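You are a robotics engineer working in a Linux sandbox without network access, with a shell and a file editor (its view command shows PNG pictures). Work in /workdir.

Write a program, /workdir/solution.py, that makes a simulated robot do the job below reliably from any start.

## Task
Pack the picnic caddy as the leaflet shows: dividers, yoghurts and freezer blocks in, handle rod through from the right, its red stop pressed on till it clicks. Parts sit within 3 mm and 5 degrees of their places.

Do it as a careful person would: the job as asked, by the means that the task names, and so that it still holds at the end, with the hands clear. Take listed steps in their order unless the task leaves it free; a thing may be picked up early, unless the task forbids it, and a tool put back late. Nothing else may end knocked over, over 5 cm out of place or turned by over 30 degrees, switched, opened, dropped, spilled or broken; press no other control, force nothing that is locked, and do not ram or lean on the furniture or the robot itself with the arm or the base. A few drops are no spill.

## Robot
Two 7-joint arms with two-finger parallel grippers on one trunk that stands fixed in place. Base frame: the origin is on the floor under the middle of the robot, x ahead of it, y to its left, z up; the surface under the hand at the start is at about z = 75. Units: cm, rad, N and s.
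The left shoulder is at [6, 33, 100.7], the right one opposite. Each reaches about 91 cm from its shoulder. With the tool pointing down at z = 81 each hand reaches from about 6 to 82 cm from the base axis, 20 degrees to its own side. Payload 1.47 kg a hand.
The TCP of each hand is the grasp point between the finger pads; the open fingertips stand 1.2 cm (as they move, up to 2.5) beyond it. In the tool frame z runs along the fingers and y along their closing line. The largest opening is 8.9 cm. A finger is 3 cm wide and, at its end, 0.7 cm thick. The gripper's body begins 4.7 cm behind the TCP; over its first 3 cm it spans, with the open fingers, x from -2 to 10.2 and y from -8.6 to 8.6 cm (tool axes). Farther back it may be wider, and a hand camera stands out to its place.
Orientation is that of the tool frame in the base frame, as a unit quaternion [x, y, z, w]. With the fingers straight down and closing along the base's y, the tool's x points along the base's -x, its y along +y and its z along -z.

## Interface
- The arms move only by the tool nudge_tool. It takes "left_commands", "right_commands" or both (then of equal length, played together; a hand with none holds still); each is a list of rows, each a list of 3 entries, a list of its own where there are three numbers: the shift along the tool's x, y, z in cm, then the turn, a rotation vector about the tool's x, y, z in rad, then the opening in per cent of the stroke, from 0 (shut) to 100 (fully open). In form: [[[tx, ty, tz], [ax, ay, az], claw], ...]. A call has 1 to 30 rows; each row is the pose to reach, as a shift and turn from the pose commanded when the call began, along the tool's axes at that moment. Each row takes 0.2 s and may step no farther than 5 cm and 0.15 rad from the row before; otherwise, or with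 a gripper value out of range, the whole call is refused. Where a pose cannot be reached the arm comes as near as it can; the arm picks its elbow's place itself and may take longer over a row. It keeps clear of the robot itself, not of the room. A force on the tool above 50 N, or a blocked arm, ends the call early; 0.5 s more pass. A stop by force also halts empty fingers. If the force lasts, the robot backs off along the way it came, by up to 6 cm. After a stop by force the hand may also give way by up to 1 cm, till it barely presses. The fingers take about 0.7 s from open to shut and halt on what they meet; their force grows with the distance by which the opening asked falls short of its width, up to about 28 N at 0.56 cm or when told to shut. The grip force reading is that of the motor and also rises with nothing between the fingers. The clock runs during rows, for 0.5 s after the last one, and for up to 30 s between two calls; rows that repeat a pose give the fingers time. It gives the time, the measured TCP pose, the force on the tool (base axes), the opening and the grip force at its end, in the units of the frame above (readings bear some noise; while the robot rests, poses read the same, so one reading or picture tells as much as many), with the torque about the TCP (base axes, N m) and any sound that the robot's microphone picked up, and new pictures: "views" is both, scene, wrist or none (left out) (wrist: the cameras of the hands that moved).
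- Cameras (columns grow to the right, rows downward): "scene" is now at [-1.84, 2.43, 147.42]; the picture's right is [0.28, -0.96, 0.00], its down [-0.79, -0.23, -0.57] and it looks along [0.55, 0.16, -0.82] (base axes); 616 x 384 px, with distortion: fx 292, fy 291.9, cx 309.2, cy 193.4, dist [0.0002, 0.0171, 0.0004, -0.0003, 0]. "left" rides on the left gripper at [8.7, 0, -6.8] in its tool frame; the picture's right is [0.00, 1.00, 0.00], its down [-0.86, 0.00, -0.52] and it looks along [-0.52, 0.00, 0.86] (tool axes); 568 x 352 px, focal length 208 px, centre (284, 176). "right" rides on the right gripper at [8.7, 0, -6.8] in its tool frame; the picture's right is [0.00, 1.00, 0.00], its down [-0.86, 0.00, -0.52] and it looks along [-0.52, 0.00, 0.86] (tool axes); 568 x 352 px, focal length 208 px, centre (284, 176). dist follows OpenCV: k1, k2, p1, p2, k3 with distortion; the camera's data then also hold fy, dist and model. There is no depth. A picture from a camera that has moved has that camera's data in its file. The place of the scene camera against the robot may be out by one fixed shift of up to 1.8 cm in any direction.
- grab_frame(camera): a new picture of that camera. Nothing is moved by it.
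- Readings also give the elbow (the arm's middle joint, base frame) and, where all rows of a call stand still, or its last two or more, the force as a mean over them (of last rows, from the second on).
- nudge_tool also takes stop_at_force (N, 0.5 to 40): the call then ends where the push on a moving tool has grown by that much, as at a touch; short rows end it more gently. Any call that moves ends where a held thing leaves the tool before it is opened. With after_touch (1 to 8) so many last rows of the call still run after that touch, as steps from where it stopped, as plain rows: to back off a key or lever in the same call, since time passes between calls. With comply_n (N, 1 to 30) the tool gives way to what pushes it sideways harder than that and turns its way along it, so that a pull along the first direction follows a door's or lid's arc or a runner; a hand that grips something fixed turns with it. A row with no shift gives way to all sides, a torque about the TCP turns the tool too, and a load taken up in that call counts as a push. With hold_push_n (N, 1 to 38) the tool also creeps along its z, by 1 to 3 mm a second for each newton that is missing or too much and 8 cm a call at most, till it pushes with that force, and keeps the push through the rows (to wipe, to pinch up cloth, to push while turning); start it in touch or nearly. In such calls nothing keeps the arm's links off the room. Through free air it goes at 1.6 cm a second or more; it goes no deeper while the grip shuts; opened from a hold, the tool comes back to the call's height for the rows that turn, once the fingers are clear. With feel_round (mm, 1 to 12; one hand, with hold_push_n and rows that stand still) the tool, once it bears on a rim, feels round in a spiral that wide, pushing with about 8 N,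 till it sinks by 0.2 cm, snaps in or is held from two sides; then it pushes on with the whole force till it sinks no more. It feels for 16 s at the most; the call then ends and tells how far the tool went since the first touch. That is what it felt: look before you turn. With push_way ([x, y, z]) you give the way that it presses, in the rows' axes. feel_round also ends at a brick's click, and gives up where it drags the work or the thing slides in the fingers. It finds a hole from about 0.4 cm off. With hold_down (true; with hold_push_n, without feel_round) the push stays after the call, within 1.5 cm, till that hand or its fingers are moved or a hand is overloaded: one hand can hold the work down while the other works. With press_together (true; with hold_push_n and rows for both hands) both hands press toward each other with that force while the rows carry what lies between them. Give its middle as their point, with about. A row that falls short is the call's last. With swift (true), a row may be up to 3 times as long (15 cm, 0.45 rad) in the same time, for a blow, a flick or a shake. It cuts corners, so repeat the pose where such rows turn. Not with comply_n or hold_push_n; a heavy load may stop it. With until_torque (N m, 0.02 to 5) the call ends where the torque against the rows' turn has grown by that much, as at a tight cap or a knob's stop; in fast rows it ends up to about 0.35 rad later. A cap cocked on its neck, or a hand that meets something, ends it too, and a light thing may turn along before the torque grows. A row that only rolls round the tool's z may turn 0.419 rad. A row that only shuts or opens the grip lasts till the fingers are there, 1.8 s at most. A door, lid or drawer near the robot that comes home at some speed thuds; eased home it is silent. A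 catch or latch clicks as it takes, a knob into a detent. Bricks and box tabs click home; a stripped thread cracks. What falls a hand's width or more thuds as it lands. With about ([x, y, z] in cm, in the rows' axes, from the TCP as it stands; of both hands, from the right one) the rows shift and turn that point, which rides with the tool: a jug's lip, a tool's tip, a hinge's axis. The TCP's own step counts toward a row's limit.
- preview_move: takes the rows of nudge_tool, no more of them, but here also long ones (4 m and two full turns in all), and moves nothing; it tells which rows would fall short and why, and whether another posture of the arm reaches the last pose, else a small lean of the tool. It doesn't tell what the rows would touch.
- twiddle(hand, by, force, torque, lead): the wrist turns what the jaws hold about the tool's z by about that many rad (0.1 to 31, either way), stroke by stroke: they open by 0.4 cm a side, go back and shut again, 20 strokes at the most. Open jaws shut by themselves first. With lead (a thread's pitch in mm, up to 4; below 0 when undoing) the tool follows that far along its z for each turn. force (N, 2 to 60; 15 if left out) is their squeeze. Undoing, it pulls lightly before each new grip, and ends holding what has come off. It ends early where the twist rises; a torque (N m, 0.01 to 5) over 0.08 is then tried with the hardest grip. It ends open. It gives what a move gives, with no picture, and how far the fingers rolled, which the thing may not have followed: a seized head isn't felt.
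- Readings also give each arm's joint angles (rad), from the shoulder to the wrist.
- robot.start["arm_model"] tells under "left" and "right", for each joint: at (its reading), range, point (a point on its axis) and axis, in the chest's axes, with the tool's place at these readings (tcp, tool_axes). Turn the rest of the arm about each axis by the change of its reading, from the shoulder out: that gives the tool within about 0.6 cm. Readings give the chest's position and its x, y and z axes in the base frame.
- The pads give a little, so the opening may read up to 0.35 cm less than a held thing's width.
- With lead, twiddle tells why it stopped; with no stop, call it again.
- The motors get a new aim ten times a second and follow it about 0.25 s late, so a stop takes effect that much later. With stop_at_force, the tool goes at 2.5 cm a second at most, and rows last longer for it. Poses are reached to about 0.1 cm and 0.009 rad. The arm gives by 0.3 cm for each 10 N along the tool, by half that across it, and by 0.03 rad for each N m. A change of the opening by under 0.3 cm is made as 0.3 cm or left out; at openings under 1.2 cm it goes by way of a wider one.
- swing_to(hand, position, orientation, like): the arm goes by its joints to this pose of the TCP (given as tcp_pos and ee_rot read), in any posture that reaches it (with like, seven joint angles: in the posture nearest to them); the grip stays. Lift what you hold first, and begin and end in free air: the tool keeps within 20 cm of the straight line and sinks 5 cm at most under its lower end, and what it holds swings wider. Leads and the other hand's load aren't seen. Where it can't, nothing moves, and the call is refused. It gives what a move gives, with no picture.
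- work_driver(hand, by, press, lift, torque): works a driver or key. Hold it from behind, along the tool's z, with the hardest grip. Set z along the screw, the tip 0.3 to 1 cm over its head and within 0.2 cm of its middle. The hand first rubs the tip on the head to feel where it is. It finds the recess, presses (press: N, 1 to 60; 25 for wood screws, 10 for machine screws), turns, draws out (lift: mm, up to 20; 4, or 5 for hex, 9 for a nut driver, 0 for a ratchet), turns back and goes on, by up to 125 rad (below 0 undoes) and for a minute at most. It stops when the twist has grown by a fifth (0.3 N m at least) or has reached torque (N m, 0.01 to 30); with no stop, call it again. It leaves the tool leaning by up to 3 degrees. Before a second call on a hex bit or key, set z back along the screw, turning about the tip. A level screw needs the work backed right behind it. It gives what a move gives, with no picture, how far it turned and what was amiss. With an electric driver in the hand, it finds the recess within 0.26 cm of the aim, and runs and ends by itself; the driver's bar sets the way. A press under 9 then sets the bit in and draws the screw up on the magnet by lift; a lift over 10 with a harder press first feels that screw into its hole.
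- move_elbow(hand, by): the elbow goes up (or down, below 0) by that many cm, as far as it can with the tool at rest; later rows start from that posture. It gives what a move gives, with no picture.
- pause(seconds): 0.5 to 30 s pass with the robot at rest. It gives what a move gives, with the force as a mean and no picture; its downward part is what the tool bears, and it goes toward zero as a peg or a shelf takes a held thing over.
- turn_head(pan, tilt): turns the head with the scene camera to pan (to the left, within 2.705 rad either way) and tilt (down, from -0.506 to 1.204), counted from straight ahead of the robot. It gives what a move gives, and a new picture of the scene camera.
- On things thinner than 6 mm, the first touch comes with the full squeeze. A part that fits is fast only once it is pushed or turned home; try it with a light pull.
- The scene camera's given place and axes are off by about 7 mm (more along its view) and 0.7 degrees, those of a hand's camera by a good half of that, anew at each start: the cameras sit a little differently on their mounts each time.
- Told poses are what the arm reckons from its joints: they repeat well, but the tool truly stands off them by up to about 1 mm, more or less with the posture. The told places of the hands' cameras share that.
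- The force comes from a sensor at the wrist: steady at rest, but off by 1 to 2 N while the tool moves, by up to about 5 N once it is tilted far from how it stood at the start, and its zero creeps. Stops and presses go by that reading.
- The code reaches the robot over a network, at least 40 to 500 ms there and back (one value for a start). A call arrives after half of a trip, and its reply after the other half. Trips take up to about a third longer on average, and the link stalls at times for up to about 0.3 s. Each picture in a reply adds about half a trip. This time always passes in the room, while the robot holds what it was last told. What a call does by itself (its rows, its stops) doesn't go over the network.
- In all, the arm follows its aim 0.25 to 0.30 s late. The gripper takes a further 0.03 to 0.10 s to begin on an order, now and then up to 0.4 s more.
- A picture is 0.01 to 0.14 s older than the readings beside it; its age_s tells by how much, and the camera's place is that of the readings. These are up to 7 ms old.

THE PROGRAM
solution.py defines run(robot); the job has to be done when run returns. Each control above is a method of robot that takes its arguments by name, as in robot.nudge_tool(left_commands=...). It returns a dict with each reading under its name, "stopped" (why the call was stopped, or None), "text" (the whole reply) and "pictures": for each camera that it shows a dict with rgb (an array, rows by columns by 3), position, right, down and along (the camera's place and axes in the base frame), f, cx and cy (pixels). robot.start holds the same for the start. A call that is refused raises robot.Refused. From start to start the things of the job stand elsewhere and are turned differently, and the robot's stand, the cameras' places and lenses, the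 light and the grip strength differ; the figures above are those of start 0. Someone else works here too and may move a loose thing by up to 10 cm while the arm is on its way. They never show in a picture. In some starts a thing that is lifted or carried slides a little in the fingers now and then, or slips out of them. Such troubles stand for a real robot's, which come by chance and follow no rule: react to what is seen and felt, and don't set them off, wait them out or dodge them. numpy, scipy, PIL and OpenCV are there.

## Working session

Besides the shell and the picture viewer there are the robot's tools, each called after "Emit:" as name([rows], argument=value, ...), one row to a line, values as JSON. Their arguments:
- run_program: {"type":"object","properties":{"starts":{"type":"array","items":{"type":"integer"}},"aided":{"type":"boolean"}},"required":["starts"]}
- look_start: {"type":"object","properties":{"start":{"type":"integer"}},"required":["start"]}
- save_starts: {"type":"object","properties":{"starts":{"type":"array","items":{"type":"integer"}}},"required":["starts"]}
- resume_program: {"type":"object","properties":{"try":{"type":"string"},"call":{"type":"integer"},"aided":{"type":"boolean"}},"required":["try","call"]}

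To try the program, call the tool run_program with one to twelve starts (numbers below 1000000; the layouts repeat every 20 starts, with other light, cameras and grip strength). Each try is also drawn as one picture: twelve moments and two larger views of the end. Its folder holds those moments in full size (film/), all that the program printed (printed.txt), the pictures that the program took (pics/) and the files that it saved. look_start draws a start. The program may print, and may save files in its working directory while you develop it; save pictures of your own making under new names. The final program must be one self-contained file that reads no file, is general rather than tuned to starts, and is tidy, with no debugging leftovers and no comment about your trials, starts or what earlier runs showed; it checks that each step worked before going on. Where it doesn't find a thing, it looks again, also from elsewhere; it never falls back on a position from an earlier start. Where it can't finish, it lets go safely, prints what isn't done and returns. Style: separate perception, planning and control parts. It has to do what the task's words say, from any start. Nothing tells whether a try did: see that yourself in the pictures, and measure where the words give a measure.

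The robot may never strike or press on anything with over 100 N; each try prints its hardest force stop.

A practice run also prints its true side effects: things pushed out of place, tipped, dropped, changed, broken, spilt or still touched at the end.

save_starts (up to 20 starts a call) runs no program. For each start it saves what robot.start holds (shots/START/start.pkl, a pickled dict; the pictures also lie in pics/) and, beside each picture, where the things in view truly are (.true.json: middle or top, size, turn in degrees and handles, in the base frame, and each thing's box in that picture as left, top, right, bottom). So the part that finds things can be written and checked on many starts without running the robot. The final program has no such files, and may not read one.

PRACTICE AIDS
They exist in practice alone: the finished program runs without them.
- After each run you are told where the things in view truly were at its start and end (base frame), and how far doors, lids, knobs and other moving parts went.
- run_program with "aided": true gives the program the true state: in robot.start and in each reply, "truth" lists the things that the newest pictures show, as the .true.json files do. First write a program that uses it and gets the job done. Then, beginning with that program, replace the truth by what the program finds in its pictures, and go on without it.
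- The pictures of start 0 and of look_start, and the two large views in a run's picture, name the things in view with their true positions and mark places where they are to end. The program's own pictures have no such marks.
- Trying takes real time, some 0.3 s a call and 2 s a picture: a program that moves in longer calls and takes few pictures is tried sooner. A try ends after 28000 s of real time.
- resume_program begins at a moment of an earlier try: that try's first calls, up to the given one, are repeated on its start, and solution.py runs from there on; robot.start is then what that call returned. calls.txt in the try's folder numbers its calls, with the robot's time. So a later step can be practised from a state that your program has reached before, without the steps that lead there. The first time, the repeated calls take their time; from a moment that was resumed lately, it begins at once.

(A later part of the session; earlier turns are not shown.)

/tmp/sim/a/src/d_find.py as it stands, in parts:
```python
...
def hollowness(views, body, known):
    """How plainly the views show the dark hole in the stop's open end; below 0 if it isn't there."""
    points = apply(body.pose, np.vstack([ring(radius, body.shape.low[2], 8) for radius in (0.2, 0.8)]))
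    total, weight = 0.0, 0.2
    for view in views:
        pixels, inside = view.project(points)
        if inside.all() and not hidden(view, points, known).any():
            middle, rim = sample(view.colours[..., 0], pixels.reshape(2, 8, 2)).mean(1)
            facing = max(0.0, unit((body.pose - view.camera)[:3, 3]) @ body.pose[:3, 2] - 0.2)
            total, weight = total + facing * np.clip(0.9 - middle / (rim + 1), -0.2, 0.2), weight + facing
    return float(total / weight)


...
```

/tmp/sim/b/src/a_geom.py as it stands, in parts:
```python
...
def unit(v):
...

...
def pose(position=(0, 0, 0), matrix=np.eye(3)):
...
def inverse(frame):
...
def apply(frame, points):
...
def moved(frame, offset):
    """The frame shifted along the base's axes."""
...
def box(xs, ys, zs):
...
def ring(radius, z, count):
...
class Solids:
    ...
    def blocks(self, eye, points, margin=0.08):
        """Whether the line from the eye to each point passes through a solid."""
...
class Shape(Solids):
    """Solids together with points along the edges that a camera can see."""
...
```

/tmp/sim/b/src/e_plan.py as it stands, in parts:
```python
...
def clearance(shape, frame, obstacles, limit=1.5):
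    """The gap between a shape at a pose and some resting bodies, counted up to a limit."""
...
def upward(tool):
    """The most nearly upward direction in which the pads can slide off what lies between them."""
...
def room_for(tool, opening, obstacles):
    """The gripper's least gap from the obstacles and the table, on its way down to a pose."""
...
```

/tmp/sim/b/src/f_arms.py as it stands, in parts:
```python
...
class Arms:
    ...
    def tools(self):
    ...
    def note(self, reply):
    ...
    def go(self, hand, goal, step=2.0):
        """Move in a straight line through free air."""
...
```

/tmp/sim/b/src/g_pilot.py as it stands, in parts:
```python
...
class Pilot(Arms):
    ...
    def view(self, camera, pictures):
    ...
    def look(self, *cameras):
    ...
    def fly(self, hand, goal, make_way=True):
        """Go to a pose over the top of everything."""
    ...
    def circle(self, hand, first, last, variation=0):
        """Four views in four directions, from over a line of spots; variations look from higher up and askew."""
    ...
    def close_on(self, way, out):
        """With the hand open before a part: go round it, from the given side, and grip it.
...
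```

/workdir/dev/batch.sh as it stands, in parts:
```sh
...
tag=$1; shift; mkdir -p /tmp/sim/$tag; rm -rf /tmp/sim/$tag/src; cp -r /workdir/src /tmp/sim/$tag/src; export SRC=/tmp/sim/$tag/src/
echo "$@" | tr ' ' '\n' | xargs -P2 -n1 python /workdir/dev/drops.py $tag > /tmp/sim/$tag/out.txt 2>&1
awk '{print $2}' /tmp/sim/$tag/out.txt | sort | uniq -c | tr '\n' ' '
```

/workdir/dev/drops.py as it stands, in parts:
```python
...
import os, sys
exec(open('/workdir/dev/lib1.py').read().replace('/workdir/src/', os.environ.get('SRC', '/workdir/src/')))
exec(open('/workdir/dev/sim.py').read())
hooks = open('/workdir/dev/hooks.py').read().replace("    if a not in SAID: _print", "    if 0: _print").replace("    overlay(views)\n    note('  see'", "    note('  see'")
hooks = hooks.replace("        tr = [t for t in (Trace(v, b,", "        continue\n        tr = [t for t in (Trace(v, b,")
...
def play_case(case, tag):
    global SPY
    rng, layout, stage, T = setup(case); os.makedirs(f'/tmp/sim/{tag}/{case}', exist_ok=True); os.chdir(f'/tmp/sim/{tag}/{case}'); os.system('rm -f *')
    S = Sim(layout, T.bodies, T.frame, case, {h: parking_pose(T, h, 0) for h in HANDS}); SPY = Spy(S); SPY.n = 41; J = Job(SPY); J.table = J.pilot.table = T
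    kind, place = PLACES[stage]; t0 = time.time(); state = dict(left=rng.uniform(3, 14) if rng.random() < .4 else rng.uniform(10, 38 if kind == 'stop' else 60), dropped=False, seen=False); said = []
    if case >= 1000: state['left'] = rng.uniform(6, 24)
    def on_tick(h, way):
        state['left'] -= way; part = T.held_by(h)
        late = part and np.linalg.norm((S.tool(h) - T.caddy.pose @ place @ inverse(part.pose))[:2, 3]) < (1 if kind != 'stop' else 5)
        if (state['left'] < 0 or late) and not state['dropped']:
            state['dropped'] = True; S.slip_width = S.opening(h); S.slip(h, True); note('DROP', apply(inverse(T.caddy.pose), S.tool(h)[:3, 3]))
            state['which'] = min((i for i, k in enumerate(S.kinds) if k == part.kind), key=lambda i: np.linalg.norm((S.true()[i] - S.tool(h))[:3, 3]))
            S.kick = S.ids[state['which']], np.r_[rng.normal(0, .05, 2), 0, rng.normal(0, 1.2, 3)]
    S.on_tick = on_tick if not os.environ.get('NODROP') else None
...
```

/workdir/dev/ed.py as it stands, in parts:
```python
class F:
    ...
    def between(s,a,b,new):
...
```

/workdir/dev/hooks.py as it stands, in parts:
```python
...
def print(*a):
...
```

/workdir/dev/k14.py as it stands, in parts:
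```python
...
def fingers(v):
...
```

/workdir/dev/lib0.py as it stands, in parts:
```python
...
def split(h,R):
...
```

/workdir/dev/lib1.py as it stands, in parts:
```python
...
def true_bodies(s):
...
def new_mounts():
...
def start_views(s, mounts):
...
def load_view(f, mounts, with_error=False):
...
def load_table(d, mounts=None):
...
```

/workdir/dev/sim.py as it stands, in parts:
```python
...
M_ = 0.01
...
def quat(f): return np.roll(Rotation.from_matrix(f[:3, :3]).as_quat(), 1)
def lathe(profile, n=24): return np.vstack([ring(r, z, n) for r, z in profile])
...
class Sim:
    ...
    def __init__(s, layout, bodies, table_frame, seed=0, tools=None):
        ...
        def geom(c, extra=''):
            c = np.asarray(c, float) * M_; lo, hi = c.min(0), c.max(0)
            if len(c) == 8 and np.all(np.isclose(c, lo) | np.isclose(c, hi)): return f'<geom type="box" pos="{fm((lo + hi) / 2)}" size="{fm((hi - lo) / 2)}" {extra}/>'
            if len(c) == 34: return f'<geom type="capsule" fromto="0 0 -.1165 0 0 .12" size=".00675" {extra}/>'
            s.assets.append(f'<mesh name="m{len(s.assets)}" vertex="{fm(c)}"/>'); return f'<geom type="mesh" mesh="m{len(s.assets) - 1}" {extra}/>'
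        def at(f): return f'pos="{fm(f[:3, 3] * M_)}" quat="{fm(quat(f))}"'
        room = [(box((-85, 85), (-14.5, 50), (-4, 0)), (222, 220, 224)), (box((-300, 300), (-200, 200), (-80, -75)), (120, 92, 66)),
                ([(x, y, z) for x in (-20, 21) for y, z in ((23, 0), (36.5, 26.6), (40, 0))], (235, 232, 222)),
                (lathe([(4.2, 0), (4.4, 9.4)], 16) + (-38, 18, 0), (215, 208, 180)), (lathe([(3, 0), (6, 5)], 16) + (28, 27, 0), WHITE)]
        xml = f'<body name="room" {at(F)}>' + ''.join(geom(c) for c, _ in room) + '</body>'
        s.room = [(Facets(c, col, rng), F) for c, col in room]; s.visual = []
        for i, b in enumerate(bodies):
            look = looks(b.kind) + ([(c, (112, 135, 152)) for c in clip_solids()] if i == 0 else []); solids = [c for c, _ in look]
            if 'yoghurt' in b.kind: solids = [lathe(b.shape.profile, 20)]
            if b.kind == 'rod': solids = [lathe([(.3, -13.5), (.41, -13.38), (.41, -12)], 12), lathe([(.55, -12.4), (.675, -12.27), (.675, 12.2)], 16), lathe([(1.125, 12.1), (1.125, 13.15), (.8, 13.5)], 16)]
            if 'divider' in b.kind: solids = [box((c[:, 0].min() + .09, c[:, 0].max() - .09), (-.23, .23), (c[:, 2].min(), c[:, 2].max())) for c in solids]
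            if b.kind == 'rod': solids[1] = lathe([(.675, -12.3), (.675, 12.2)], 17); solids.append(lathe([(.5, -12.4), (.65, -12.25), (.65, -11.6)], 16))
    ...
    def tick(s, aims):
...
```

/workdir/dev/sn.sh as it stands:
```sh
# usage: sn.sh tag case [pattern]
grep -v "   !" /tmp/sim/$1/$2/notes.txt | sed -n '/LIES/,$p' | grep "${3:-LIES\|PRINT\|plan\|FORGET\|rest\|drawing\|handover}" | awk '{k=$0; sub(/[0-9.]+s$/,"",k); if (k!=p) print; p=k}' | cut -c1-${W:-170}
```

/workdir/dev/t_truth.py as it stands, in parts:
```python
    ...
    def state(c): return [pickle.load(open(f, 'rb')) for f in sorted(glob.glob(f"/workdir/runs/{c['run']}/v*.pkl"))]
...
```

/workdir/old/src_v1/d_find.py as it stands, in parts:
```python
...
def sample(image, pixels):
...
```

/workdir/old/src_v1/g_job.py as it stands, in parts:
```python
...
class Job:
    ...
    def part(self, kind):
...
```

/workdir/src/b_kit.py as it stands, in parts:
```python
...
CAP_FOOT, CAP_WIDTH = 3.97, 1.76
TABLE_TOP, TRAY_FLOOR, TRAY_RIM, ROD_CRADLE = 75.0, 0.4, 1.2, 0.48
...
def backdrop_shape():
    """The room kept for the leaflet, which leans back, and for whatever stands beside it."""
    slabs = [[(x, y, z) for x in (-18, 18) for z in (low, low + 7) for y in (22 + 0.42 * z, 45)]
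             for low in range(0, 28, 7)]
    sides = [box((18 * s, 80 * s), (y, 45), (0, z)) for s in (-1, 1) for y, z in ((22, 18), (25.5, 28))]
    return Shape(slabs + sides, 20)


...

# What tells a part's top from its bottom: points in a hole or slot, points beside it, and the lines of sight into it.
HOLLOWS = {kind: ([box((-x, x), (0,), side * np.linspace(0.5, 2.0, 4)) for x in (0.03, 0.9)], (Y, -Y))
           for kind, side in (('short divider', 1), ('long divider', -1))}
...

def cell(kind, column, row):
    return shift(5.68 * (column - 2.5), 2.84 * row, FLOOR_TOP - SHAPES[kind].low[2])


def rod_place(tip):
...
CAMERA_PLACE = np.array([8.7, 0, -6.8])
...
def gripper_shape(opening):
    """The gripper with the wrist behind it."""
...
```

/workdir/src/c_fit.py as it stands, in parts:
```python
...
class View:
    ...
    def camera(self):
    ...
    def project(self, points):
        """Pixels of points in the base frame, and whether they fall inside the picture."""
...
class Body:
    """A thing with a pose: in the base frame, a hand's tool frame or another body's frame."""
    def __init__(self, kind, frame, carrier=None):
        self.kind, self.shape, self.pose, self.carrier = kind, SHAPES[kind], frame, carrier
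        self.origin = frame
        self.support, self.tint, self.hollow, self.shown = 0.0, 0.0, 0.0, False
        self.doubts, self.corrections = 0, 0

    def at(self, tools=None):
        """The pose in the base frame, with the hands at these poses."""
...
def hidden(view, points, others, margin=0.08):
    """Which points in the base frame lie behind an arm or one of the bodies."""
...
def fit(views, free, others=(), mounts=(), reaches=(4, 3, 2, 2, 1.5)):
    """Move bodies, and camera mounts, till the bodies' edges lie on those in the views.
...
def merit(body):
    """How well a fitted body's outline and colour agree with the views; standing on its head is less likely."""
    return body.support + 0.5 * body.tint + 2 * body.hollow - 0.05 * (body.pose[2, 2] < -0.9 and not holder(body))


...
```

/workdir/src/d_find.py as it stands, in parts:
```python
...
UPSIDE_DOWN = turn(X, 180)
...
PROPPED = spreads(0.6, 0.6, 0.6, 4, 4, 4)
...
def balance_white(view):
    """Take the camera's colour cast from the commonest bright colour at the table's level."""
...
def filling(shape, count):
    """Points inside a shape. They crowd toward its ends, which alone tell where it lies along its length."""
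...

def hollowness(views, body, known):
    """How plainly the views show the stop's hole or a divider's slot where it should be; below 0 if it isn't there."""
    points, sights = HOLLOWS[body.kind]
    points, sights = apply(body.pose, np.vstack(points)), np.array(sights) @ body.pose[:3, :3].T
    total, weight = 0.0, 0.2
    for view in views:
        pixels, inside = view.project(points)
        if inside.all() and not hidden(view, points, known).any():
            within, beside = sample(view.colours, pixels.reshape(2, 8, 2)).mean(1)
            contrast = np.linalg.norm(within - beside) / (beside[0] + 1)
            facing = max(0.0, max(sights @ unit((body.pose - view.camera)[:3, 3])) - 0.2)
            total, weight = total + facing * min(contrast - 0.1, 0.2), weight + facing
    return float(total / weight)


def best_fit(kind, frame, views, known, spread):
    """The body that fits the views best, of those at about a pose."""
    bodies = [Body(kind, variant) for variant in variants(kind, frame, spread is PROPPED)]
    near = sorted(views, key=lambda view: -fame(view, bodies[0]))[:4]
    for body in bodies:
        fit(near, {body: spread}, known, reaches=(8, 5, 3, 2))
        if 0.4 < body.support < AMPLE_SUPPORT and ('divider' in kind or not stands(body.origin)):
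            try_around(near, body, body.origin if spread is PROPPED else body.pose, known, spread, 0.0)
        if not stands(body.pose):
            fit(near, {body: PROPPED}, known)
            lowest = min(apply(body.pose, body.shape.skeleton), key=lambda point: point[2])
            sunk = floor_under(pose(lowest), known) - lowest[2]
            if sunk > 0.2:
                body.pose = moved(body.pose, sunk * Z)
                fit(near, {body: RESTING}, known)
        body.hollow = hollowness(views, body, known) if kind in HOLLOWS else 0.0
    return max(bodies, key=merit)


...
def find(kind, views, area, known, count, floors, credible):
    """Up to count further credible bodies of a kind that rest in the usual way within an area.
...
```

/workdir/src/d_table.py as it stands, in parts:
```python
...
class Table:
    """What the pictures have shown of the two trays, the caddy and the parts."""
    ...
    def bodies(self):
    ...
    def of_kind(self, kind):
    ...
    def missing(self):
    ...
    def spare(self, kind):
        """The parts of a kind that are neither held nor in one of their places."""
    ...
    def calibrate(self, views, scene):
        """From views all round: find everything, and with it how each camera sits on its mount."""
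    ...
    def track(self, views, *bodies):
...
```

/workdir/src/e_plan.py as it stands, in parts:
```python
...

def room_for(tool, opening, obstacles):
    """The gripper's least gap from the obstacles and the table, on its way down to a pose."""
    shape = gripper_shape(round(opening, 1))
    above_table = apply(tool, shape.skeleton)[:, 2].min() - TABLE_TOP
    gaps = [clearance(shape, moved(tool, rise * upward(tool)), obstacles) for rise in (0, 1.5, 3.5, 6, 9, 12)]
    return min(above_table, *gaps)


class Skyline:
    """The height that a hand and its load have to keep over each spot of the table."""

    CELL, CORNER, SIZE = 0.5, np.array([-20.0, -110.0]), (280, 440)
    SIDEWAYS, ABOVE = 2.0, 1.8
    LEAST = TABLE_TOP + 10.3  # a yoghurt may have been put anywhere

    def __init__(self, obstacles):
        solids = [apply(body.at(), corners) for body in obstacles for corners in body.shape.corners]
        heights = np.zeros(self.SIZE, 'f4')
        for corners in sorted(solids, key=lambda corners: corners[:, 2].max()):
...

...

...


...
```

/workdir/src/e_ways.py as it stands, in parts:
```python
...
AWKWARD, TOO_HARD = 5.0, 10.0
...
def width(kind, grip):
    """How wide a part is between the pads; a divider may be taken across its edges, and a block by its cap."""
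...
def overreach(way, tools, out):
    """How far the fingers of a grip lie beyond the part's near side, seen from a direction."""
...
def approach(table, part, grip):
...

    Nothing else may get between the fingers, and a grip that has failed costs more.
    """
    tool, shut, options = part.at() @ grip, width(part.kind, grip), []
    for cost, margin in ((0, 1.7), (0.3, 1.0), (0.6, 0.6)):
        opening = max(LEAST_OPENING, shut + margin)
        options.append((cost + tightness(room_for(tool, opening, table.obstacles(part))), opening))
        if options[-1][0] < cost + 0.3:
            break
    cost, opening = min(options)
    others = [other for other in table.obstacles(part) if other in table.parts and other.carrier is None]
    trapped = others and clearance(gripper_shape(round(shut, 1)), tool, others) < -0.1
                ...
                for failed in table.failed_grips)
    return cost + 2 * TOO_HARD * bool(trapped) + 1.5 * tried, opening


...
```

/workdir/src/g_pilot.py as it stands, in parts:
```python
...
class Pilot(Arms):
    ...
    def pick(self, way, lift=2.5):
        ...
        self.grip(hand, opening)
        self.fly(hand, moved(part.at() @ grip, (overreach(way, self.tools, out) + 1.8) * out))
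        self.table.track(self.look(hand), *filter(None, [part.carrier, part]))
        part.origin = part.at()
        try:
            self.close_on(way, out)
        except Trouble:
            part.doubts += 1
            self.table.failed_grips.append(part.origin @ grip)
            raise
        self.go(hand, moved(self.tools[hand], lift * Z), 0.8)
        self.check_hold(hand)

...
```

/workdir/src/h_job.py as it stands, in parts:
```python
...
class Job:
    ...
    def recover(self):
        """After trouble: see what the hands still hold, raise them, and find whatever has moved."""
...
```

View /tmp/m.png

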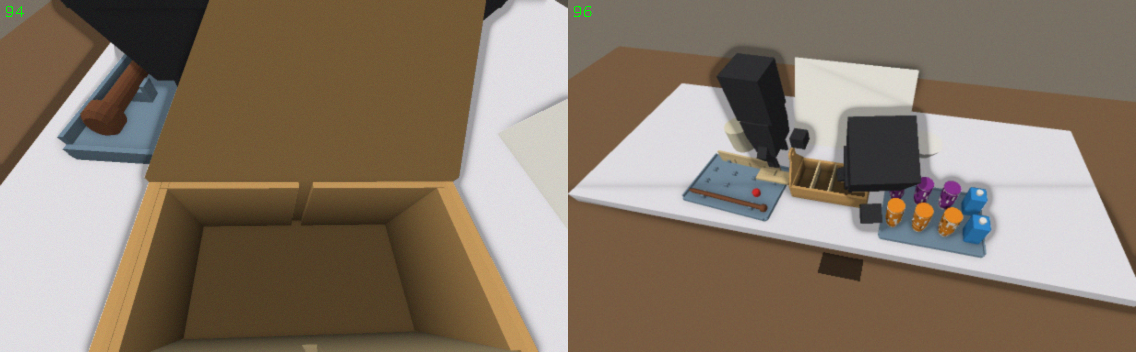

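```bash
cd /workdir; export OMP_NUM_THREADS=1; cat > /tmp/mug.py <<'EOF'
exec(open('/workdir/dev/lib1.py').read())
ims=[]
for s in range(20):
    B=true_bodies(s); T=Table(); T.trays,T.caddy=B[:2],B[2]
    V,_=start_views(s,new_mounts()); v=V[0]
    c=apply(T.frame,(-38,18,4)); p,ok=v.project(c[None]); 
    im=cv2.resize(v.rgb,None,fx=2.5,fy=2.5,interpolation=cv2.INTER_CUBIC).copy()
    for z in (0,9.4):
        q=v.project(apply(T.frame,ring(4.4,z,20)+(-38,18,0)))[0]
        for a in (q+.5)*2.5: cv2.circle(im,tuple(a.round().astype(int)),1,(255,0,0),-1)
    im=cv2.getRectSubPix(im,(260,200),tuple(map(float,(p[0]+.5)*2.5))); cv2.putText(im,f'{s} gap{T.half_gap:.1f}',(3,14),0,.5,(0,160,0)); ims.append(im)
cv2.imwrite('/tmp/m.png',np.vstack([np.hstack(ims[i:i+5]) for i in range(0,20,5)])[...,::-1])
EOF
python /tmp/mug.py
```

```text
(no output)
```

View /tmp/m.png

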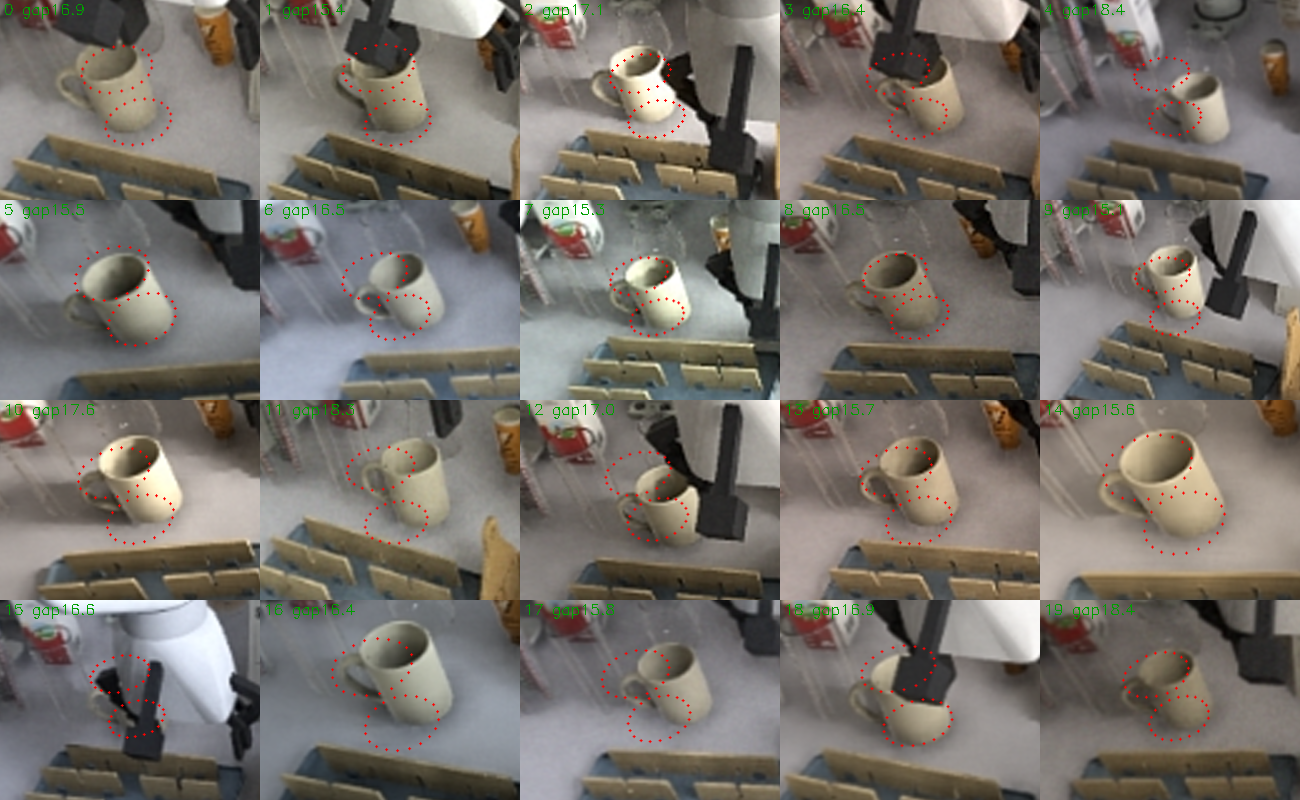

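```bash
cd /workdir; export OMP_NUM_THREADS=1 OPENBLAS_NUM_THREADS=1; cat > /tmp/e2.py <<'EOF'
import sys; sys.path.insert(0,'dev'); from ed import F
with F('src/b_kit.py') as f:
    f.between("# What tells a part's top", "\n\n\ndef cell", """# What tells a part's top from its bottom: points on its slot, hole or cap, points beside that, and lines of sight.
MARKS = {kind: ([box((-x, x), (0,), side * np.linspace(0.5, 2.0, 4)) for x in (0.03, 0.9)], (Y, -Y))
         for kind, side in (('short divider', 1), ('long divider', -1))}
MARKS['stop'] = [ring(0.2, -0.9, 8), ring(0.8, -0.9, 8)], (Z,)
MARKS['freezer block'] = [ring(0.4, CAP_FOOT + 0.5, 8), ring(1.7, CAP_FOOT, 8)], (-Z,)""")
    f.sub('''which leans back, and for whatever stands beside it."""''', '''which leans back, and for the crockery and whatever else stands beside it."""''')
    f.sub("    return Shape(slabs + sides, 20)", "    return Shape(slabs + sides + [box((-45, -31), (15, 45), (0, 9.5))], 20)")
with F('src/c_fit.py') as f:
    f.sub("self.hollow,", "self.mark,"); f.sub("body.hollow", "body.mark")
with F('src/d_find.py') as f:
    f.between("def hollowness(", "    points, sights = apply", '''def mark_score(views, body, known):
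    """How plainly the views show a part's slot, hole or cap where it should be; below 0 if it isn't there."""
    points, sights = MARKS[body.kind]
''')
    f.sub("body.hollow = hollowness(views, body, known) if kind in HOLLOWS", "body.mark = mark_score(views, body, known) if kind in MARKS")
with F('src/e_plan.py') as f:
    f.between("def room_for(", "class Skyline", '''def room_for(tool, opening, obstacles):
    """The gripper's least gap from the obstacles and the table, on its way down to a pose.

    Open fingers go the last of the way along their pads.
    """
    shape, out = gripper_shape(round(opening, 1)), upward(tool) if opening else Z
    offsets = [rise * out for rise in (0, 1.5)] + [3.5 * out + rise * Z for rise in (0, 2.5, 5.5, 8.5, 12)]
    above_table = apply(tool, shape.skeleton)[:, 2].min() - TABLE_TOP
    return min(above_table, *(clearance(shape, moved(tool, offset), obstacles) for offset in offsets))


''')
with F('src/e_ways.py') as f:
    f.sub("    Nothing else may get between the fingers, and a grip that has failed costs more.", "    Nothing else may get between the fingers. A grip costs more if it has failed, or if the camera won't see the part.")
    f.sub("""options = part.at() @ grip, width(part.kind, grip), []
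""", """options = part.at() @ grip, width(part.kind, grip), []
    obstacles = table.obstacles(part)
""")
    f.sub("room_for(tool, opening, table.obstacles(part))), opening))", "room_for(tool, opening, obstacles)), opening))")
    f.sub("others = [other for other in table.obstacles(part) if other in table.parts", "others = [other for other in obstacles if other in table.parts")
    f.sub("""    return cost + 2 * TOO_HARD * bool(trapped) + 1.5 * tried, opening""", """    back = inverse(table.caddy.pose)
    unseen = table.caddy.shape.blocks(apply(back @ moved(tool, 4 * Z), CAMERA_PLACE),
                                      apply(back @ part.at(), filling(part.shape, 30))).mean() > 0.7
    return cost + 2 * TOO_HARD * bool(trapped) + 2 * (tried + unseen), opening""")
with F('src/g_pilot.py') as f:
    f.between("        self.fly(hand, moved(part.at() @ grip, (overreach", "        self.go(hand, moved(self.tools[hand], lift", '''        try:
            self.fly(hand, moved(part.at() @ grip, (overreach(way, self.tools, out) + 1.8) * out))
            self.table.track(self.look(hand), *filter(None, [part.carrier, part]))
            part.origin = part.at()
            self.close_on(way, out)
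        except Trouble:
            part.doubts += 1
            self.table.failed_grips.append(part.at() @ grip)
            raise
''')
with F('dev/hooks.py') as f:
    f.sub("hollowness", "mark_score", 0)
with F('dev/sim.py') as f:
    f.sub("(lathe([(4.2, 0), (4.4, 9.4)], 16) + (-38, 18, 0)", "(lathe([(3.8, 0), (4.0, 9.0)], 16) + (-36.5 + rng.uniform(-2, 2), 19.5 + rng.uniform(-1.5, 1.5), 0)")
EOF
python /tmp/e2.py; ls runs | grep -E "^05[0-9]|^060" | tr '\n' ' '; ls runs/058_start3005 | head -20 | tr '\n' ' '; sed -n '/def load_table/,$p' dev/lib1.py | cut -c1-220 | head -30
```

```text
050_start1012 050_start1013 050_start1014 050_start1015 050_start1016 050_start1017 050_start1018 050_start1019 050_start1020 050_start1021 050_start1022 050_start1023 051_start1014 051_start1016 051_start1017 052_start1014 053_start2017 054_start1017 055_start1014 056_start1014 057_start1014 058_start3000 058_start3005 058_start3007 058_start3016 059_start1024 059_start1025 059_start1026 059_start1027 059_start1028 059_start1029 059_start1030 059_start1031 059_start1032 059_start1033 059_start1034 059_start1035 060_start1025 calls.txt film film.png log.txt notes.txt o0006.jpg o0008.jpg o0010.jpg o0012.jpg o0016.jpg o0018.jpg o0020.jpg o0022.jpg o0025.jpg o0029.jpg o0038.jpg o0039.jpg o0041.jpg o0042.jpg o0044.jpg def load_table(d, mounts=None):
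    T = Table()
    if mounts: T.mounts = mounts
    B = [Body(b[0], inverse(d['tools'][b[2]]) @ b[1], b[2]) if b[2] else Body(b[0], b[1]) for b in d['bodies']]
    T.trays, T.caddy, T.parts = B[:2], B[2], B[3:]
    for p in T.parts:
        if not p.carrier and not T.caddy.carrier: T.rest(p, p.pose)
    return T
def true_err(b, v):
    T = [t for t in v.d['truth'] or [] if any(n in t['name'] and k == b.kind for n, k in KINDS.items())]
    if not T: return np.full(3, np.nan)
    p = b.at(v.tools)[:3, 3] + 7.85 * Z * (b.kind == 'caddy')
    return p - min(T, key=lambda t: np.linalg.norm(p - t['centre']))['centre']
```

```bash
cd /workdir; export OMP_NUM_THREADS=1 OPENBLAS_NUM_THREADS=1; cat > dev/marks.py <<'EOF'
exec(open('/workdir/dev/lib1.py').read())
import re
ims=[]; seen=set()
for notes in sorted(glob.glob('/workdir/runs/*/notes.txt'))[::-1]:
    run=notes[:-10]
    for l in open(notes):
        m=re.match(r'(\d+) \S+\s+rest (short divider|long divider|freezer block|stop)\s+\[(.*?)\] \[(.*?)\] ([\d.]+)',l)
        if not m: continue
        n,kind,p,z=int(m[1]),m[2],np.array(m[3].split(),float),np.array(m[4].split(),float)
        key=(run.split('_')[-1],kind,tuple((p/3).round()))
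        if z[2]>.93 or key in seen or float(m[5])<.8: continue
        fs=[f for f in sorted(glob.glob(run+'/v*.pkl')) if n-14<int(f[-8:-4])<=n][-4:]
        if len(fs)<4: continue
        seen.add(key); M=new_mounts(); V=[load_view(f,M,True) for f in fs]
        for v in V:
            if 'gains' in v.d: v.mount.gains=v.d['gains']
        T=load_table(V[-1].d,M); known=[b for b in T.bodies if not(b.kind==kind and np.linalg.norm(b.at(V[-1].tools)[:3,3]-p)<2)]
        area=(p[:2]-5,p[:2]+5); F=find(kind,V,area,known,1,[(area,TABLE_TOP)],lambda b:True)
        if not F: print(run[14:],n,kind,'none'); continue
        b=F[0]; o=Body(kind,b.pose@UPSIDE_DOWN); fit(V,{o:PROPPED},known,reaches=(8,5,3,2)); o.mark=mark_score(V,o,known)
        print(len(ims),run[14:],n,kind,b.pose[:3,2],'was',z,f'sup {b.support:.2f}/{o.support:.2f} mark {b.mark:.2f}/{o.mark:.2f}',flush=True)
        pt=apply(b.pose,MARKS[kind][0][0]).mean(0); v=max(V,key=lambda v:max(np.array(MARKS[kind][1])@b.pose[:3,:3].T@unit(pt-v.camera[:3,3]))-2*hidden(v,pt[None],known)[0]-2*(not v.project(pt[None])[1][0]))
        im=cv2.resize(v.rgb,None,fx=2,fy=2).copy(); cv2.circle(im,tuple((2*v.project(pt[None])[0][0]).astype(int)),16,(0,255,0),1)
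        im=cv2.getRectSubPix(im,(200,200),tuple(map(float,2*v.project(b.pose[:3,3][None])[0][0]))); cv2.putText(im,str(len(ims)),(3,14),0,.5,(0,255,0)); ims.append(im)
    if len(ims)>=21: break
while len(ims)%7: ims.append(ims[0]*0)
cv2.imwrite('/tmp/m.png',np.vstack([np.hstack(ims[i:i+7]) for i in range(0,len(ims),7)])[...,::-1])
EOF
timeout 560 python dev/marks.py
```

```text
0 058_start3016 98 short divider [ 0.34 -0.27  0.9 ] was [ 0.34 -0.27  0.9 ] sup 0.93/0.91 mark 0.09/0.02
1 058_start3016 144 short divider [ 0.47 -0.88  0.02] was [ 0.47 -0.88  0.02] sup 0.99/0.87 mark 0.19/-0.09
2 058_start3007 580 stop [-0.  0. -1.] was [-0.  0. -1.] sup 0.93/0.97 mark 0.19/0.00
3 058_start3007 657 stop [-0. -0. -1.] was [-0. -0. -1.] sup 0.95/0.97 mark 0.19/0.00
4 057_start1014 47 stop [-0.  0. -1.] was [-0.  0. -1.] sup 0.95/0.94 mark 0.18/0.00
5 057_start1014 99 stop [-0. -0. -1.] was [-0. -0. -1.] sup 0.98/1.00 mark 0.18/0.00
6 056_start1014 47 stop [ 0.  0. -1.] was [ 0.  0. -1.] sup 0.91/0.92 mark 0.18/0.00
7 047_start2001 45 short divider [0.93 0.09 0.36] was [0.93 0.09 0.36] sup 0.97/0.89 mark 0.19/-0.08
8 046_start2009 48 short divider [-0.97 -0.12  0.22] was [-0.97 -0.12  0.23] sup 0.99/0.85 mark 0.19/-0.09
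9 046_start2009 105 short divider [ 0.87 -0.14  0.47] was [ 0.87 -0.14  0.47] sup 0.99/0.86 mark 0.19/-0.09
10 046_start2009 180 short divider [-0.9   0.13  0.41] was [-0.9   0.13  0.41] sup 0.96/0.84 mark 0.19/-0.08
11 046_start2009 264 long divider [-0.99 -0.12 -0.05] was [-0.99 -0.12 -0.05] sup 0.97/0.75 mark 0.19/-0.09
12 046_start2005 50 short divider [-1.   -0.04 -0.04] was [-1.   -0.04 -0.04] sup 1.00/0.89 mark 0.19/-0.08
13 046_start2002 50 short divider [-0.97 -0.22  0.1 ] was [-0.97 -0.22  0.1 ] sup 1.00/0.85 mark 0.19/-0.09
14 046_start2002 108 short divider [-0.92  0.05  0.39] was [-0.92  0.05  0.4 ] sup 0.98/0.87 mark 0.19/-0.09
15 046_start2002 333 long divider [-0.99 -0.12 -0.04] was [-0.99 -0.12 -0.04] sup 0.99/0.74 mark 0.19/-0.09
16 046_start2001 106 short divider [-0.87  0.01  0.49] was [-0.87  0.    0.49] sup 0.98/0.87 mark 0.19/-0.08
17 044_start1006 54 short divider [-0.91  0.14  0.38] was [-0.91  0.14  0.38] sup 0.97/0.85 mark 0.19/-0.08
18 038_start276 195 long divider [-0.99  0.09 -0.06] was [-1.    0.09 -0.04] sup 0.96/0.76 mark 0.19/-0.09
19 025_start63 66 short divider [ 0.77 -0.11  0.62] was [ 0.78 -0.11  0.62] sup 0.94/0.80 mark 0.18/-0.08
20 025_start53 48 short divider [-0.9  -0.09  0.42] was [-0.9  -0.09  0.42] sup 0.99/0.86 mark 0.19/-0.09
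21 025_start53 128 short divider [0.91 0.09 0.39] was [0.91 0.09 0.39] sup 0.99/0.89 mark 0.19/-0.09
22 025_start53 177 short divider [-1.   -0.    0.09] was [-1.   -0.    0.09] sup 0.96/0.81 mark 0.17/-0.09
```

View /tmp/m.png

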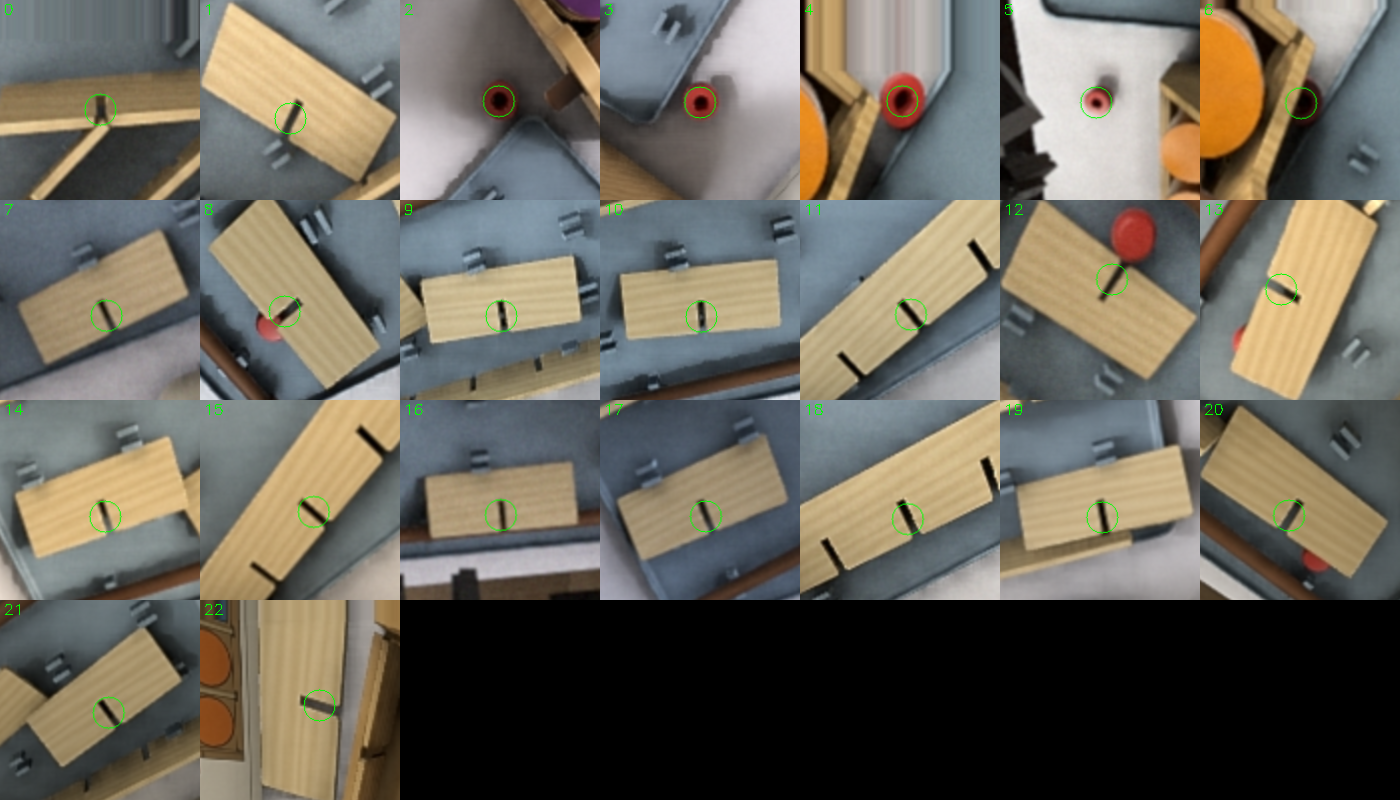

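```bash
cd /workdir; export OMP_NUM_THREADS=1 OPENBLAS_NUM_THREADS=1; cat > dev/survey.py <<'EOF'
exec(open('/workdir/dev/lib1.py').read())
for run in sys.argv[1:]:
    M=new_mounts(); V=[load_view(f,M) for f in sorted(glob.glob(run+'/v*.pkl'))[:12]]
    if len(V)<12 or V[11].name!='scene': continue
    for v in V[:3]: balance_white(v)
    T=Table(); T.mounts=M; T.calibrate(V[3:11],V[11])
    print(run[5:],T.missing(),' '.join(f"{k[:5]} {min(p.mark for p in T.of_kind(k)):.2f}" for k in MARKS if T.of_kind(k)),'minsup %.2f'%min(p.support for p in T.parts),'up',all(p.pose[2,2]>.97 for p in T.parts if p.kind!='rod'),flush=True)
EOF
ls -d runs/0{38,40,45,47,49}_* 2>/dev/null | head -30 | xargs -P2 -n15 timeout 550 python dev/survey.py
```

```text
038_start157 [] short 0.00 long  -0.02 stop 0.00 freez 0.17 minsup 0.56 up True
038_start200 [] short -0.01 long  -0.02 stop 0.00 freez 0.18 minsup 0.60 up True
038_start208 [] short -0.02 long  -0.02 stop 0.00 freez 0.17 minsup 0.54 up True
038_start216 [] short -0.02 long  -0.01 stop 0.09 freez 0.18 minsup 0.54 up False
038_start266 [] short 0.00 long  0.07 stop 0.03 freez 0.17 minsup 0.65 up False
038_start272 [] short -0.00 long  0.05 stop 0.00 freez 0.15 minsup 0.67 up True
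038_start276 [] short -0.02 long  0.01 stop 0.07 freez 0.16 minsup 0.58 up False
038_start282 [] short -0.01 long  -0.03 stop 0.00 freez 0.15 minsup 0.85 up True
```

```bash
cd /workdir; export OMP_NUM_THREADS=1 OPENBLAS_NUM_THREADS=1; cat > /tmp/e3.py <<'EOF'
import sys; sys.path.insert(0,'dev'); from ed import F
with F('src/b_kit.py') as f:
    f.between("# What tells a part's top", "\n\n\ndef cell", """# What tells a part's top from its bottom: points on its slot, hole or cap, points beside that, the lines of sight
# from which it shows, and whether it is the brighter (1) or the darker of the two.
MARKS = {kind: ([box((-x, x), (0,), side * np.linspace(0.5, 2.0, 4)) for x in (0.03, 0.9)], (Y, -Y), -1)
         for kind, side in (('short divider', 1), ('long divider', -1))}
MARKS['stop'] = [ring(0.2, -0.9, 8), ring(0.8, -0.9, 8)], (Z,), -1
MARKS['freezer block'] = [ring(0.4, CAP_FOOT + 0.5, 8), ring(1.7, CAP_FOOT, 8)], (-Z,), 1""")
with F('src/d_find.py') as f:
    f.sub("points, sights = MARKS[body.kind]", "points, sights, sign = MARKS[body.kind]")
    f.sub("""sample(view.colours, pixels.reshape(2, 8, 2)).mean(1)
            contrast = np.linalg.norm(within - beside) / (beside[0] + 1)""", """sample(view.colours[..., 0], pixels.reshape(2, 8, 2)).mean(1)
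            contrast = sign * (within - beside) / (beside + 1)""")
    f.sub("min(contrast - 0.1, 0.2)", "np.clip(contrast - 0.1, -0.2, 0.2)")
EOF
python /tmp/e3.py; sed -i "s/'minsup %.2f'%min(p.support for p in T.parts)/'minsup %.2f %s'%min((p.support,p.kind) for p in T.parts),'flipped stop %.2f'%mark_score(V[3:11],Body('stop',T.of_kind('stop')[0].pose@UPSIDE_DOWN),[b for b in T.bodies if b.kind!='stop'])/" dev/survey.py; for d in runs/0[2-5]*; do [ -f $d/notes.txt ] && [ $(ls $d/v00[0-3]*.pkl 2>/dev/null | wc -l) -ge 12 ] && echo $d; done | sort -t_ -k2 -u > /tmp/surveys.txt; wc -l /tmp/surveys.txt; sort -r /tmp/surveys.txt | head -30 | xargs -P2 -n15 timeout 550 python dev/survey.py
```

```text
67 /tmp/surveys.txt
038_start272 ['short divider'] short -0.03 long  0.03 stop 0.00 freez 0.09 minsup 0.65 long divider flipped stop -0.07 up True
058_start3016 [] short -0.11 long  -0.04 stop 0.00 freez 0.15 minsup 0.41 long divider flipped stop -0.07 up True
038_start266 [] short -0.05 long  0.05 stop 0.00 freez 0.13 minsup 0.64 long divider flipped stop -0.07 up True
058_start3007 [] short -0.01 long  -0.06 stop 0.00 freez 0.13 minsup 0.85 long divider flipped stop -0.07 up True
038_start216 [] short -0.12 long  -0.05 stop 0.00 freez 0.16 minsup 0.54 long divider flipped stop -0.06 up True
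058_start3005 [] short -0.06 long  -0.00 stop 0.00 freez 0.15 minsup 0.55 long divider flipped stop -0.08 up True
038_start208 [] short -0.02 long  -0.06 stop 0.00 freez 0.14 minsup 0.54 long divider flipped stop -0.09 up True
058_start3000 [] short 0.00 long  -0.02 stop 0.00 freez 0.16 minsup 0.56 long divider flipped stop -0.09 up True
038_start200 [] short -0.01 long  -0.04 stop 0.00 freez 0.18 minsup 0.60 long divider flipped stop -0.09 up True
053_start2017 [] short 0.00 long  -0.08 stop 0.00 freez 0.13 minsup 0.68 long divider flipped stop -0.08 up True
032_start159 [] short -0.01 long  0.01 stop 0.00 freez 0.09 minsup 0.77 long divider flipped stop -0.07 up True
051_start1017 [] short -0.08 long  -0.04 stop 0.00 freez 0.13 minsup 0.48 long divider flipped stop -0.07 up True
032_start157 [] short 0.00 long  -0.05 stop 0.00 freez 0.13 minsup 0.55 long divider flipped stop -0.09 up True
051_start1016 [] short -0.14 long  -0.05 stop 0.00 freez 0.12 minsup 0.60 long divider flipped stop -0.07 up True
032_start155 [] short -0.01 long  -0.05 stop 0.00 freez 0.03 minsup 0.92 long divider flipped stop -0.07 up True
051_start1014 [] short -0.14 long  -0.07 stop 0.00 freez 0.10 minsup 0.59 long divider flipped stop -0.05 up True
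032_start153 [] short -0.08 long  0.00 stop 0.00 freez 0.09 minsup 0.60 long divider flipped stop -0.08 up True
046_start2009 [] short -0.10 long  -0.05 stop 0.00 freez 0.14 minsup 0.81 long divider flipped stop -0.05 up True
032_start152 [] short -0.12 long  0.11 stop 0.00 freez 0.09 minsup 0.56 long divider flipped stop -0.06 up True
046_start2005 [] short -0.08 long  0.00 stop 0.00 freez 0.15 minsup 0.68 long divider flipped stop -0.06 up True
032_start150 [] short -0.07 long  0.11 stop 0.00 freez 0.16 minsup 0.69 long divider flipped stop -0.08 up True
046_start2002 [] short -0.01 long  -0.03 stop 0.00 freez 0.09 minsup 0.84 short divider flipped stop -0.05 up True
032_start148 [] short -0.04 long  -0.03 stop 0.00 freez 0.14 minsup 0.81 long divider flipped stop -0.08 up True
046_start2001 [] short -0.01 long  -0.04 stop 0.00 freez 0.18 minsup 0.50 long divider flipped stop -0.09 up True
032_start144 [] short -0.01 long  -0.04 stop 0.00 freez 0.16 minsup 0.87 orange yoghurt flipped stop -0.09 up True
```

```bash
cd /workdir; export OMP_NUM_THREADS=1 OPENBLAS_NUM_THREADS=1; cat > /tmp/e3.py <<'EOF'
import sys; sys.path.insert(0,'dev'); from ed import F
with F('src/b_kit.py') as f:
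    f.between("# What tells a part's top", "\n\n\ndef cell", """# What tells a part's top from its bottom: points on its slot, hole or cap, points beside that, and lines of sight.
MARKS = {kind: ([box((-x, x), (0,), side * np.linspace(0.5, 2.0, 4)) for x in (0.03, 0.9)], (Y, -Y))
         for kind, side in (('short divider', 1), ('long divider', -1))}
MARKS['stop'] = [ring(0.2, -0.9, 8), ring(0.8, -0.9, 8)], (Z,)
MARKS['freezer block'] = [ring(0.4, CAP_FOOT + 0.5, 8), ring(1.7, CAP_FOOT, 8)], (-Z,)""")
with F('src/d_find.py') as f:
    f.sub("points, sights, sign = MARKS[body.kind]", "points, sights = MARKS[body.kind]")
    f.sub("""sample(view.colours[..., 0], pixels.reshape(2, 8, 2)).mean(1)
            contrast = sign * (within - beside) / (beside + 1)""", """sample(view.colours, pixels.reshape(2, 8, 2)).mean(1)
            contrast = (beside - within)[0] if body.kind == 'stop' else np.linalg.norm(beside - within)""")
    f.sub("np.clip(contrast - 0.1, -0.2, 0.2)", "np.clip(contrast / (beside[0] + 1) - 0.1, -0.2, 0.2)")
    f.sub("a part's slot, hole or cap where", "a part's slot, dark hole or cap where")
with F('dev/drops.py') as f:
    f.sub("    if case >= 1000: state", "    if case >= 5000:\n        i = min((i for i, p in enumerate(T.bodies) if p in T.spare(kind)), key=lambda i: rng.random()); state['dropped'] = True; state['which'] = i; f = T.bodies[i].pose @ UPSIDE_DOWN\n        if kind == 'stop': f = moved(f, np.r_[rng.uniform(-1, 2), rng.uniform(-4, 4), 0])\n        a = S.m.jnt_qposadr[S.m.body_jntadr[S.ids[i]]]; S.d.qpos[a:a + 7] = np.r_[f[:3, 3] * M_ + (0, 0, .0003), quat(f)]; T.bodies[i].doubts = 1; [S.tick({}) for _ in range(30)]; note('LIES'); J.recover()\n    if case >= 1000: state")
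EOF
python /tmp/e3.py; sort -r /tmp/surveys.txt | head -30 | xargs -P2 -n15 timeout 550 python dev/survey.py | grep -v "\[\].*up True"; python - <<'EOF'
S=[0, 1, 2, 3, 3, 4, 5, 6, 7, 8, 9, 10, 11, 12, 12, 13, 13]
print([(c,S[c%17]) for c in range(5000,5040) if S[c%17] in (5,8,11,13)])
EOF
timeout 500 bash dev/batch.sh u 5004 5007 5010 5013 5014 5030 5031;  sort -n /tmp/sim/u/out.txt | cut -c1-250
```

```text
[(5004, 5), (5007, 8), (5010, 11), (5013, 13), (5014, 13), (5021, 5), (5024, 8), (5027, 11), (5030, 13), (5031, 13), (5038, 5)]
Still running in the background as job /tmp/bash_jobs.1000/7312b1b27178 (pid 11329).
```

```bash
cd /workdir; while [ ! -f /tmp/bash_jobs.1000/7312b1b27178/rc ]; do sleep 5; done; cat /tmp/bash_jobs.1000/7312b1b27178/stdout | tail -8; for c in 5004 5007 5013; do echo == $c; bash dev/sn.sh u $c | head -12; done
```

```text
[(5004, 5), (5007, 8), (5010, 11), (5013, 13), (5014, 13), (5021, 5), (5024, 8), (5027, 11), (5030, 13), (5031, 13), (5038, 5)]
      4 FAIL       3 ok 5004 ok L0 s5 freezer block | caddy [ 9.6 -3.9 14.8] tilt 158 | troubles 4 calls 127 F8 108s 
5007 ok L10 s8 grape yoghurt | False | troubles 0 calls 41 F3 20s 
5010 ok L5 s11 orange yoghurt | False | troubles 0 calls 49 F3 35s 
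5013 FAIL L5 s13 stop | table [-7.7 -2.   1.2] tilt 90 | troubles 1 calls 61 F4 22s ['stop']
5014 FAIL L8 s13 stop | table [ 0.  -5.   1.1] tilt 90 | troubles 2 calls 79 F4 31s ['stop']
5030 FAIL L13 s13 stop | table [-3.9 -2.   1.2] tilt 90 | troubles 4 calls 158 F4 54s ['stop']
5031 FAIL L17 s13 stop | table [-3.9 -5.   1.1] tilt 90 | troubles 1 calls 62 F4 22s ['stop']
== 5004
41 0 LIES
44 1 FORGET freezer block [ 34.3 -24.2  80.2]
52 17   rest freezer block  [ 34.36 -24.19  80.42] [ 0. -0. -1.] 1.0
52 17   plan freezer block 2.38 right [ 34.36 -24.19  80.42] tool z [-0.01  0.64 -0.77] grip [-0.58  0.   -1.49] yaw 91 open 6.04 0.3s
59 27   handover 0.07 [0.   0.94 0.34] [0.  0.  3.4] [ 0.  0. -1.] 0.4s
70 46 PRINT put in the freezer block: the freezer block is not between the fingers
70 46 LIES caddy [ 9.6 -3.9 14.8] tilt 158
73 49   handover 0.06 [-0.    0.94  0.34] [0.  0.  3.4] [ 0.  0. -1.] 0.4s
80 58 PRINT put in the freezer block: the freezer block is not where it was
86 77   rest freezer block  [ 34.3  -24.24  80.37] [ 0. -0. -1.] 0.65
88 80 FORGET freezer block [ 34.3  -24.24  80.37]
91 80 FORGET orange yoghurt [ 34.23 -16.59  80.31]
== 5007
41 0 LIES
44 1 FORGET grape yoghurt [ 47.8 -27.7  80.3]
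52 17   rest grape yoghurt  [ 47.8  -27.69  80.2 ] [ 0. -0. -1.] 0.91
52 17   plan grape yoghurt 2.14 right [ 47.8  -27.69  80.2 ] tool z [-0.18  0.61 -0.77] grip [-0.37  0.44 -1.48] yaw 107 open 6.18 0.8s
59 28   handover 0.57 [0.   0.94 0.34] [-0.6   0.    4.18] [ 0.  0. -1.] 5.3s
79 68   rest grape yoghurt in caddy [8.52 2.84 5.6 ] [0. 0. 1.] 1.0
== 5013
41 0 LIES
44 1 FORGET stop [36.4 23.2 76.3]
52 17   rest stop  [35.96 26.87 76.31] [ 0. -0. -1.] 1.0
52 17   plan stop inf 0.0s
52 17   plan stop 2.34 right [35.96 26.87 76.31] tool z [ 0.    0.79 -0.62] grip [ 0.    1.82 -1.9 ] yaw -90 open 4.0 2.4s
52 17   drawing stop inf 0.3s
69 54   rest stop  [36.47  7.77 76.15] [ 1.   -0.01  0.  ] 1.0
71 56 PRINT stop: room had to be made round the stop
71 56 LIES table [-7.7 -2.   1.2] tilt 90
75 61 FORGET stop [36.47  7.77 76.15]
85 84   rest stop  [36.38  7.77 76.25] [0.11 0.02 0.99] 0.86
85 84   plan stop 0.0 left [36.38  7.77 76.25] tool z [ 0.61  0.11 -0.78] grip [-0.73 -0.13  2.4 ] yaw -170 open 4.0 0.0s
```

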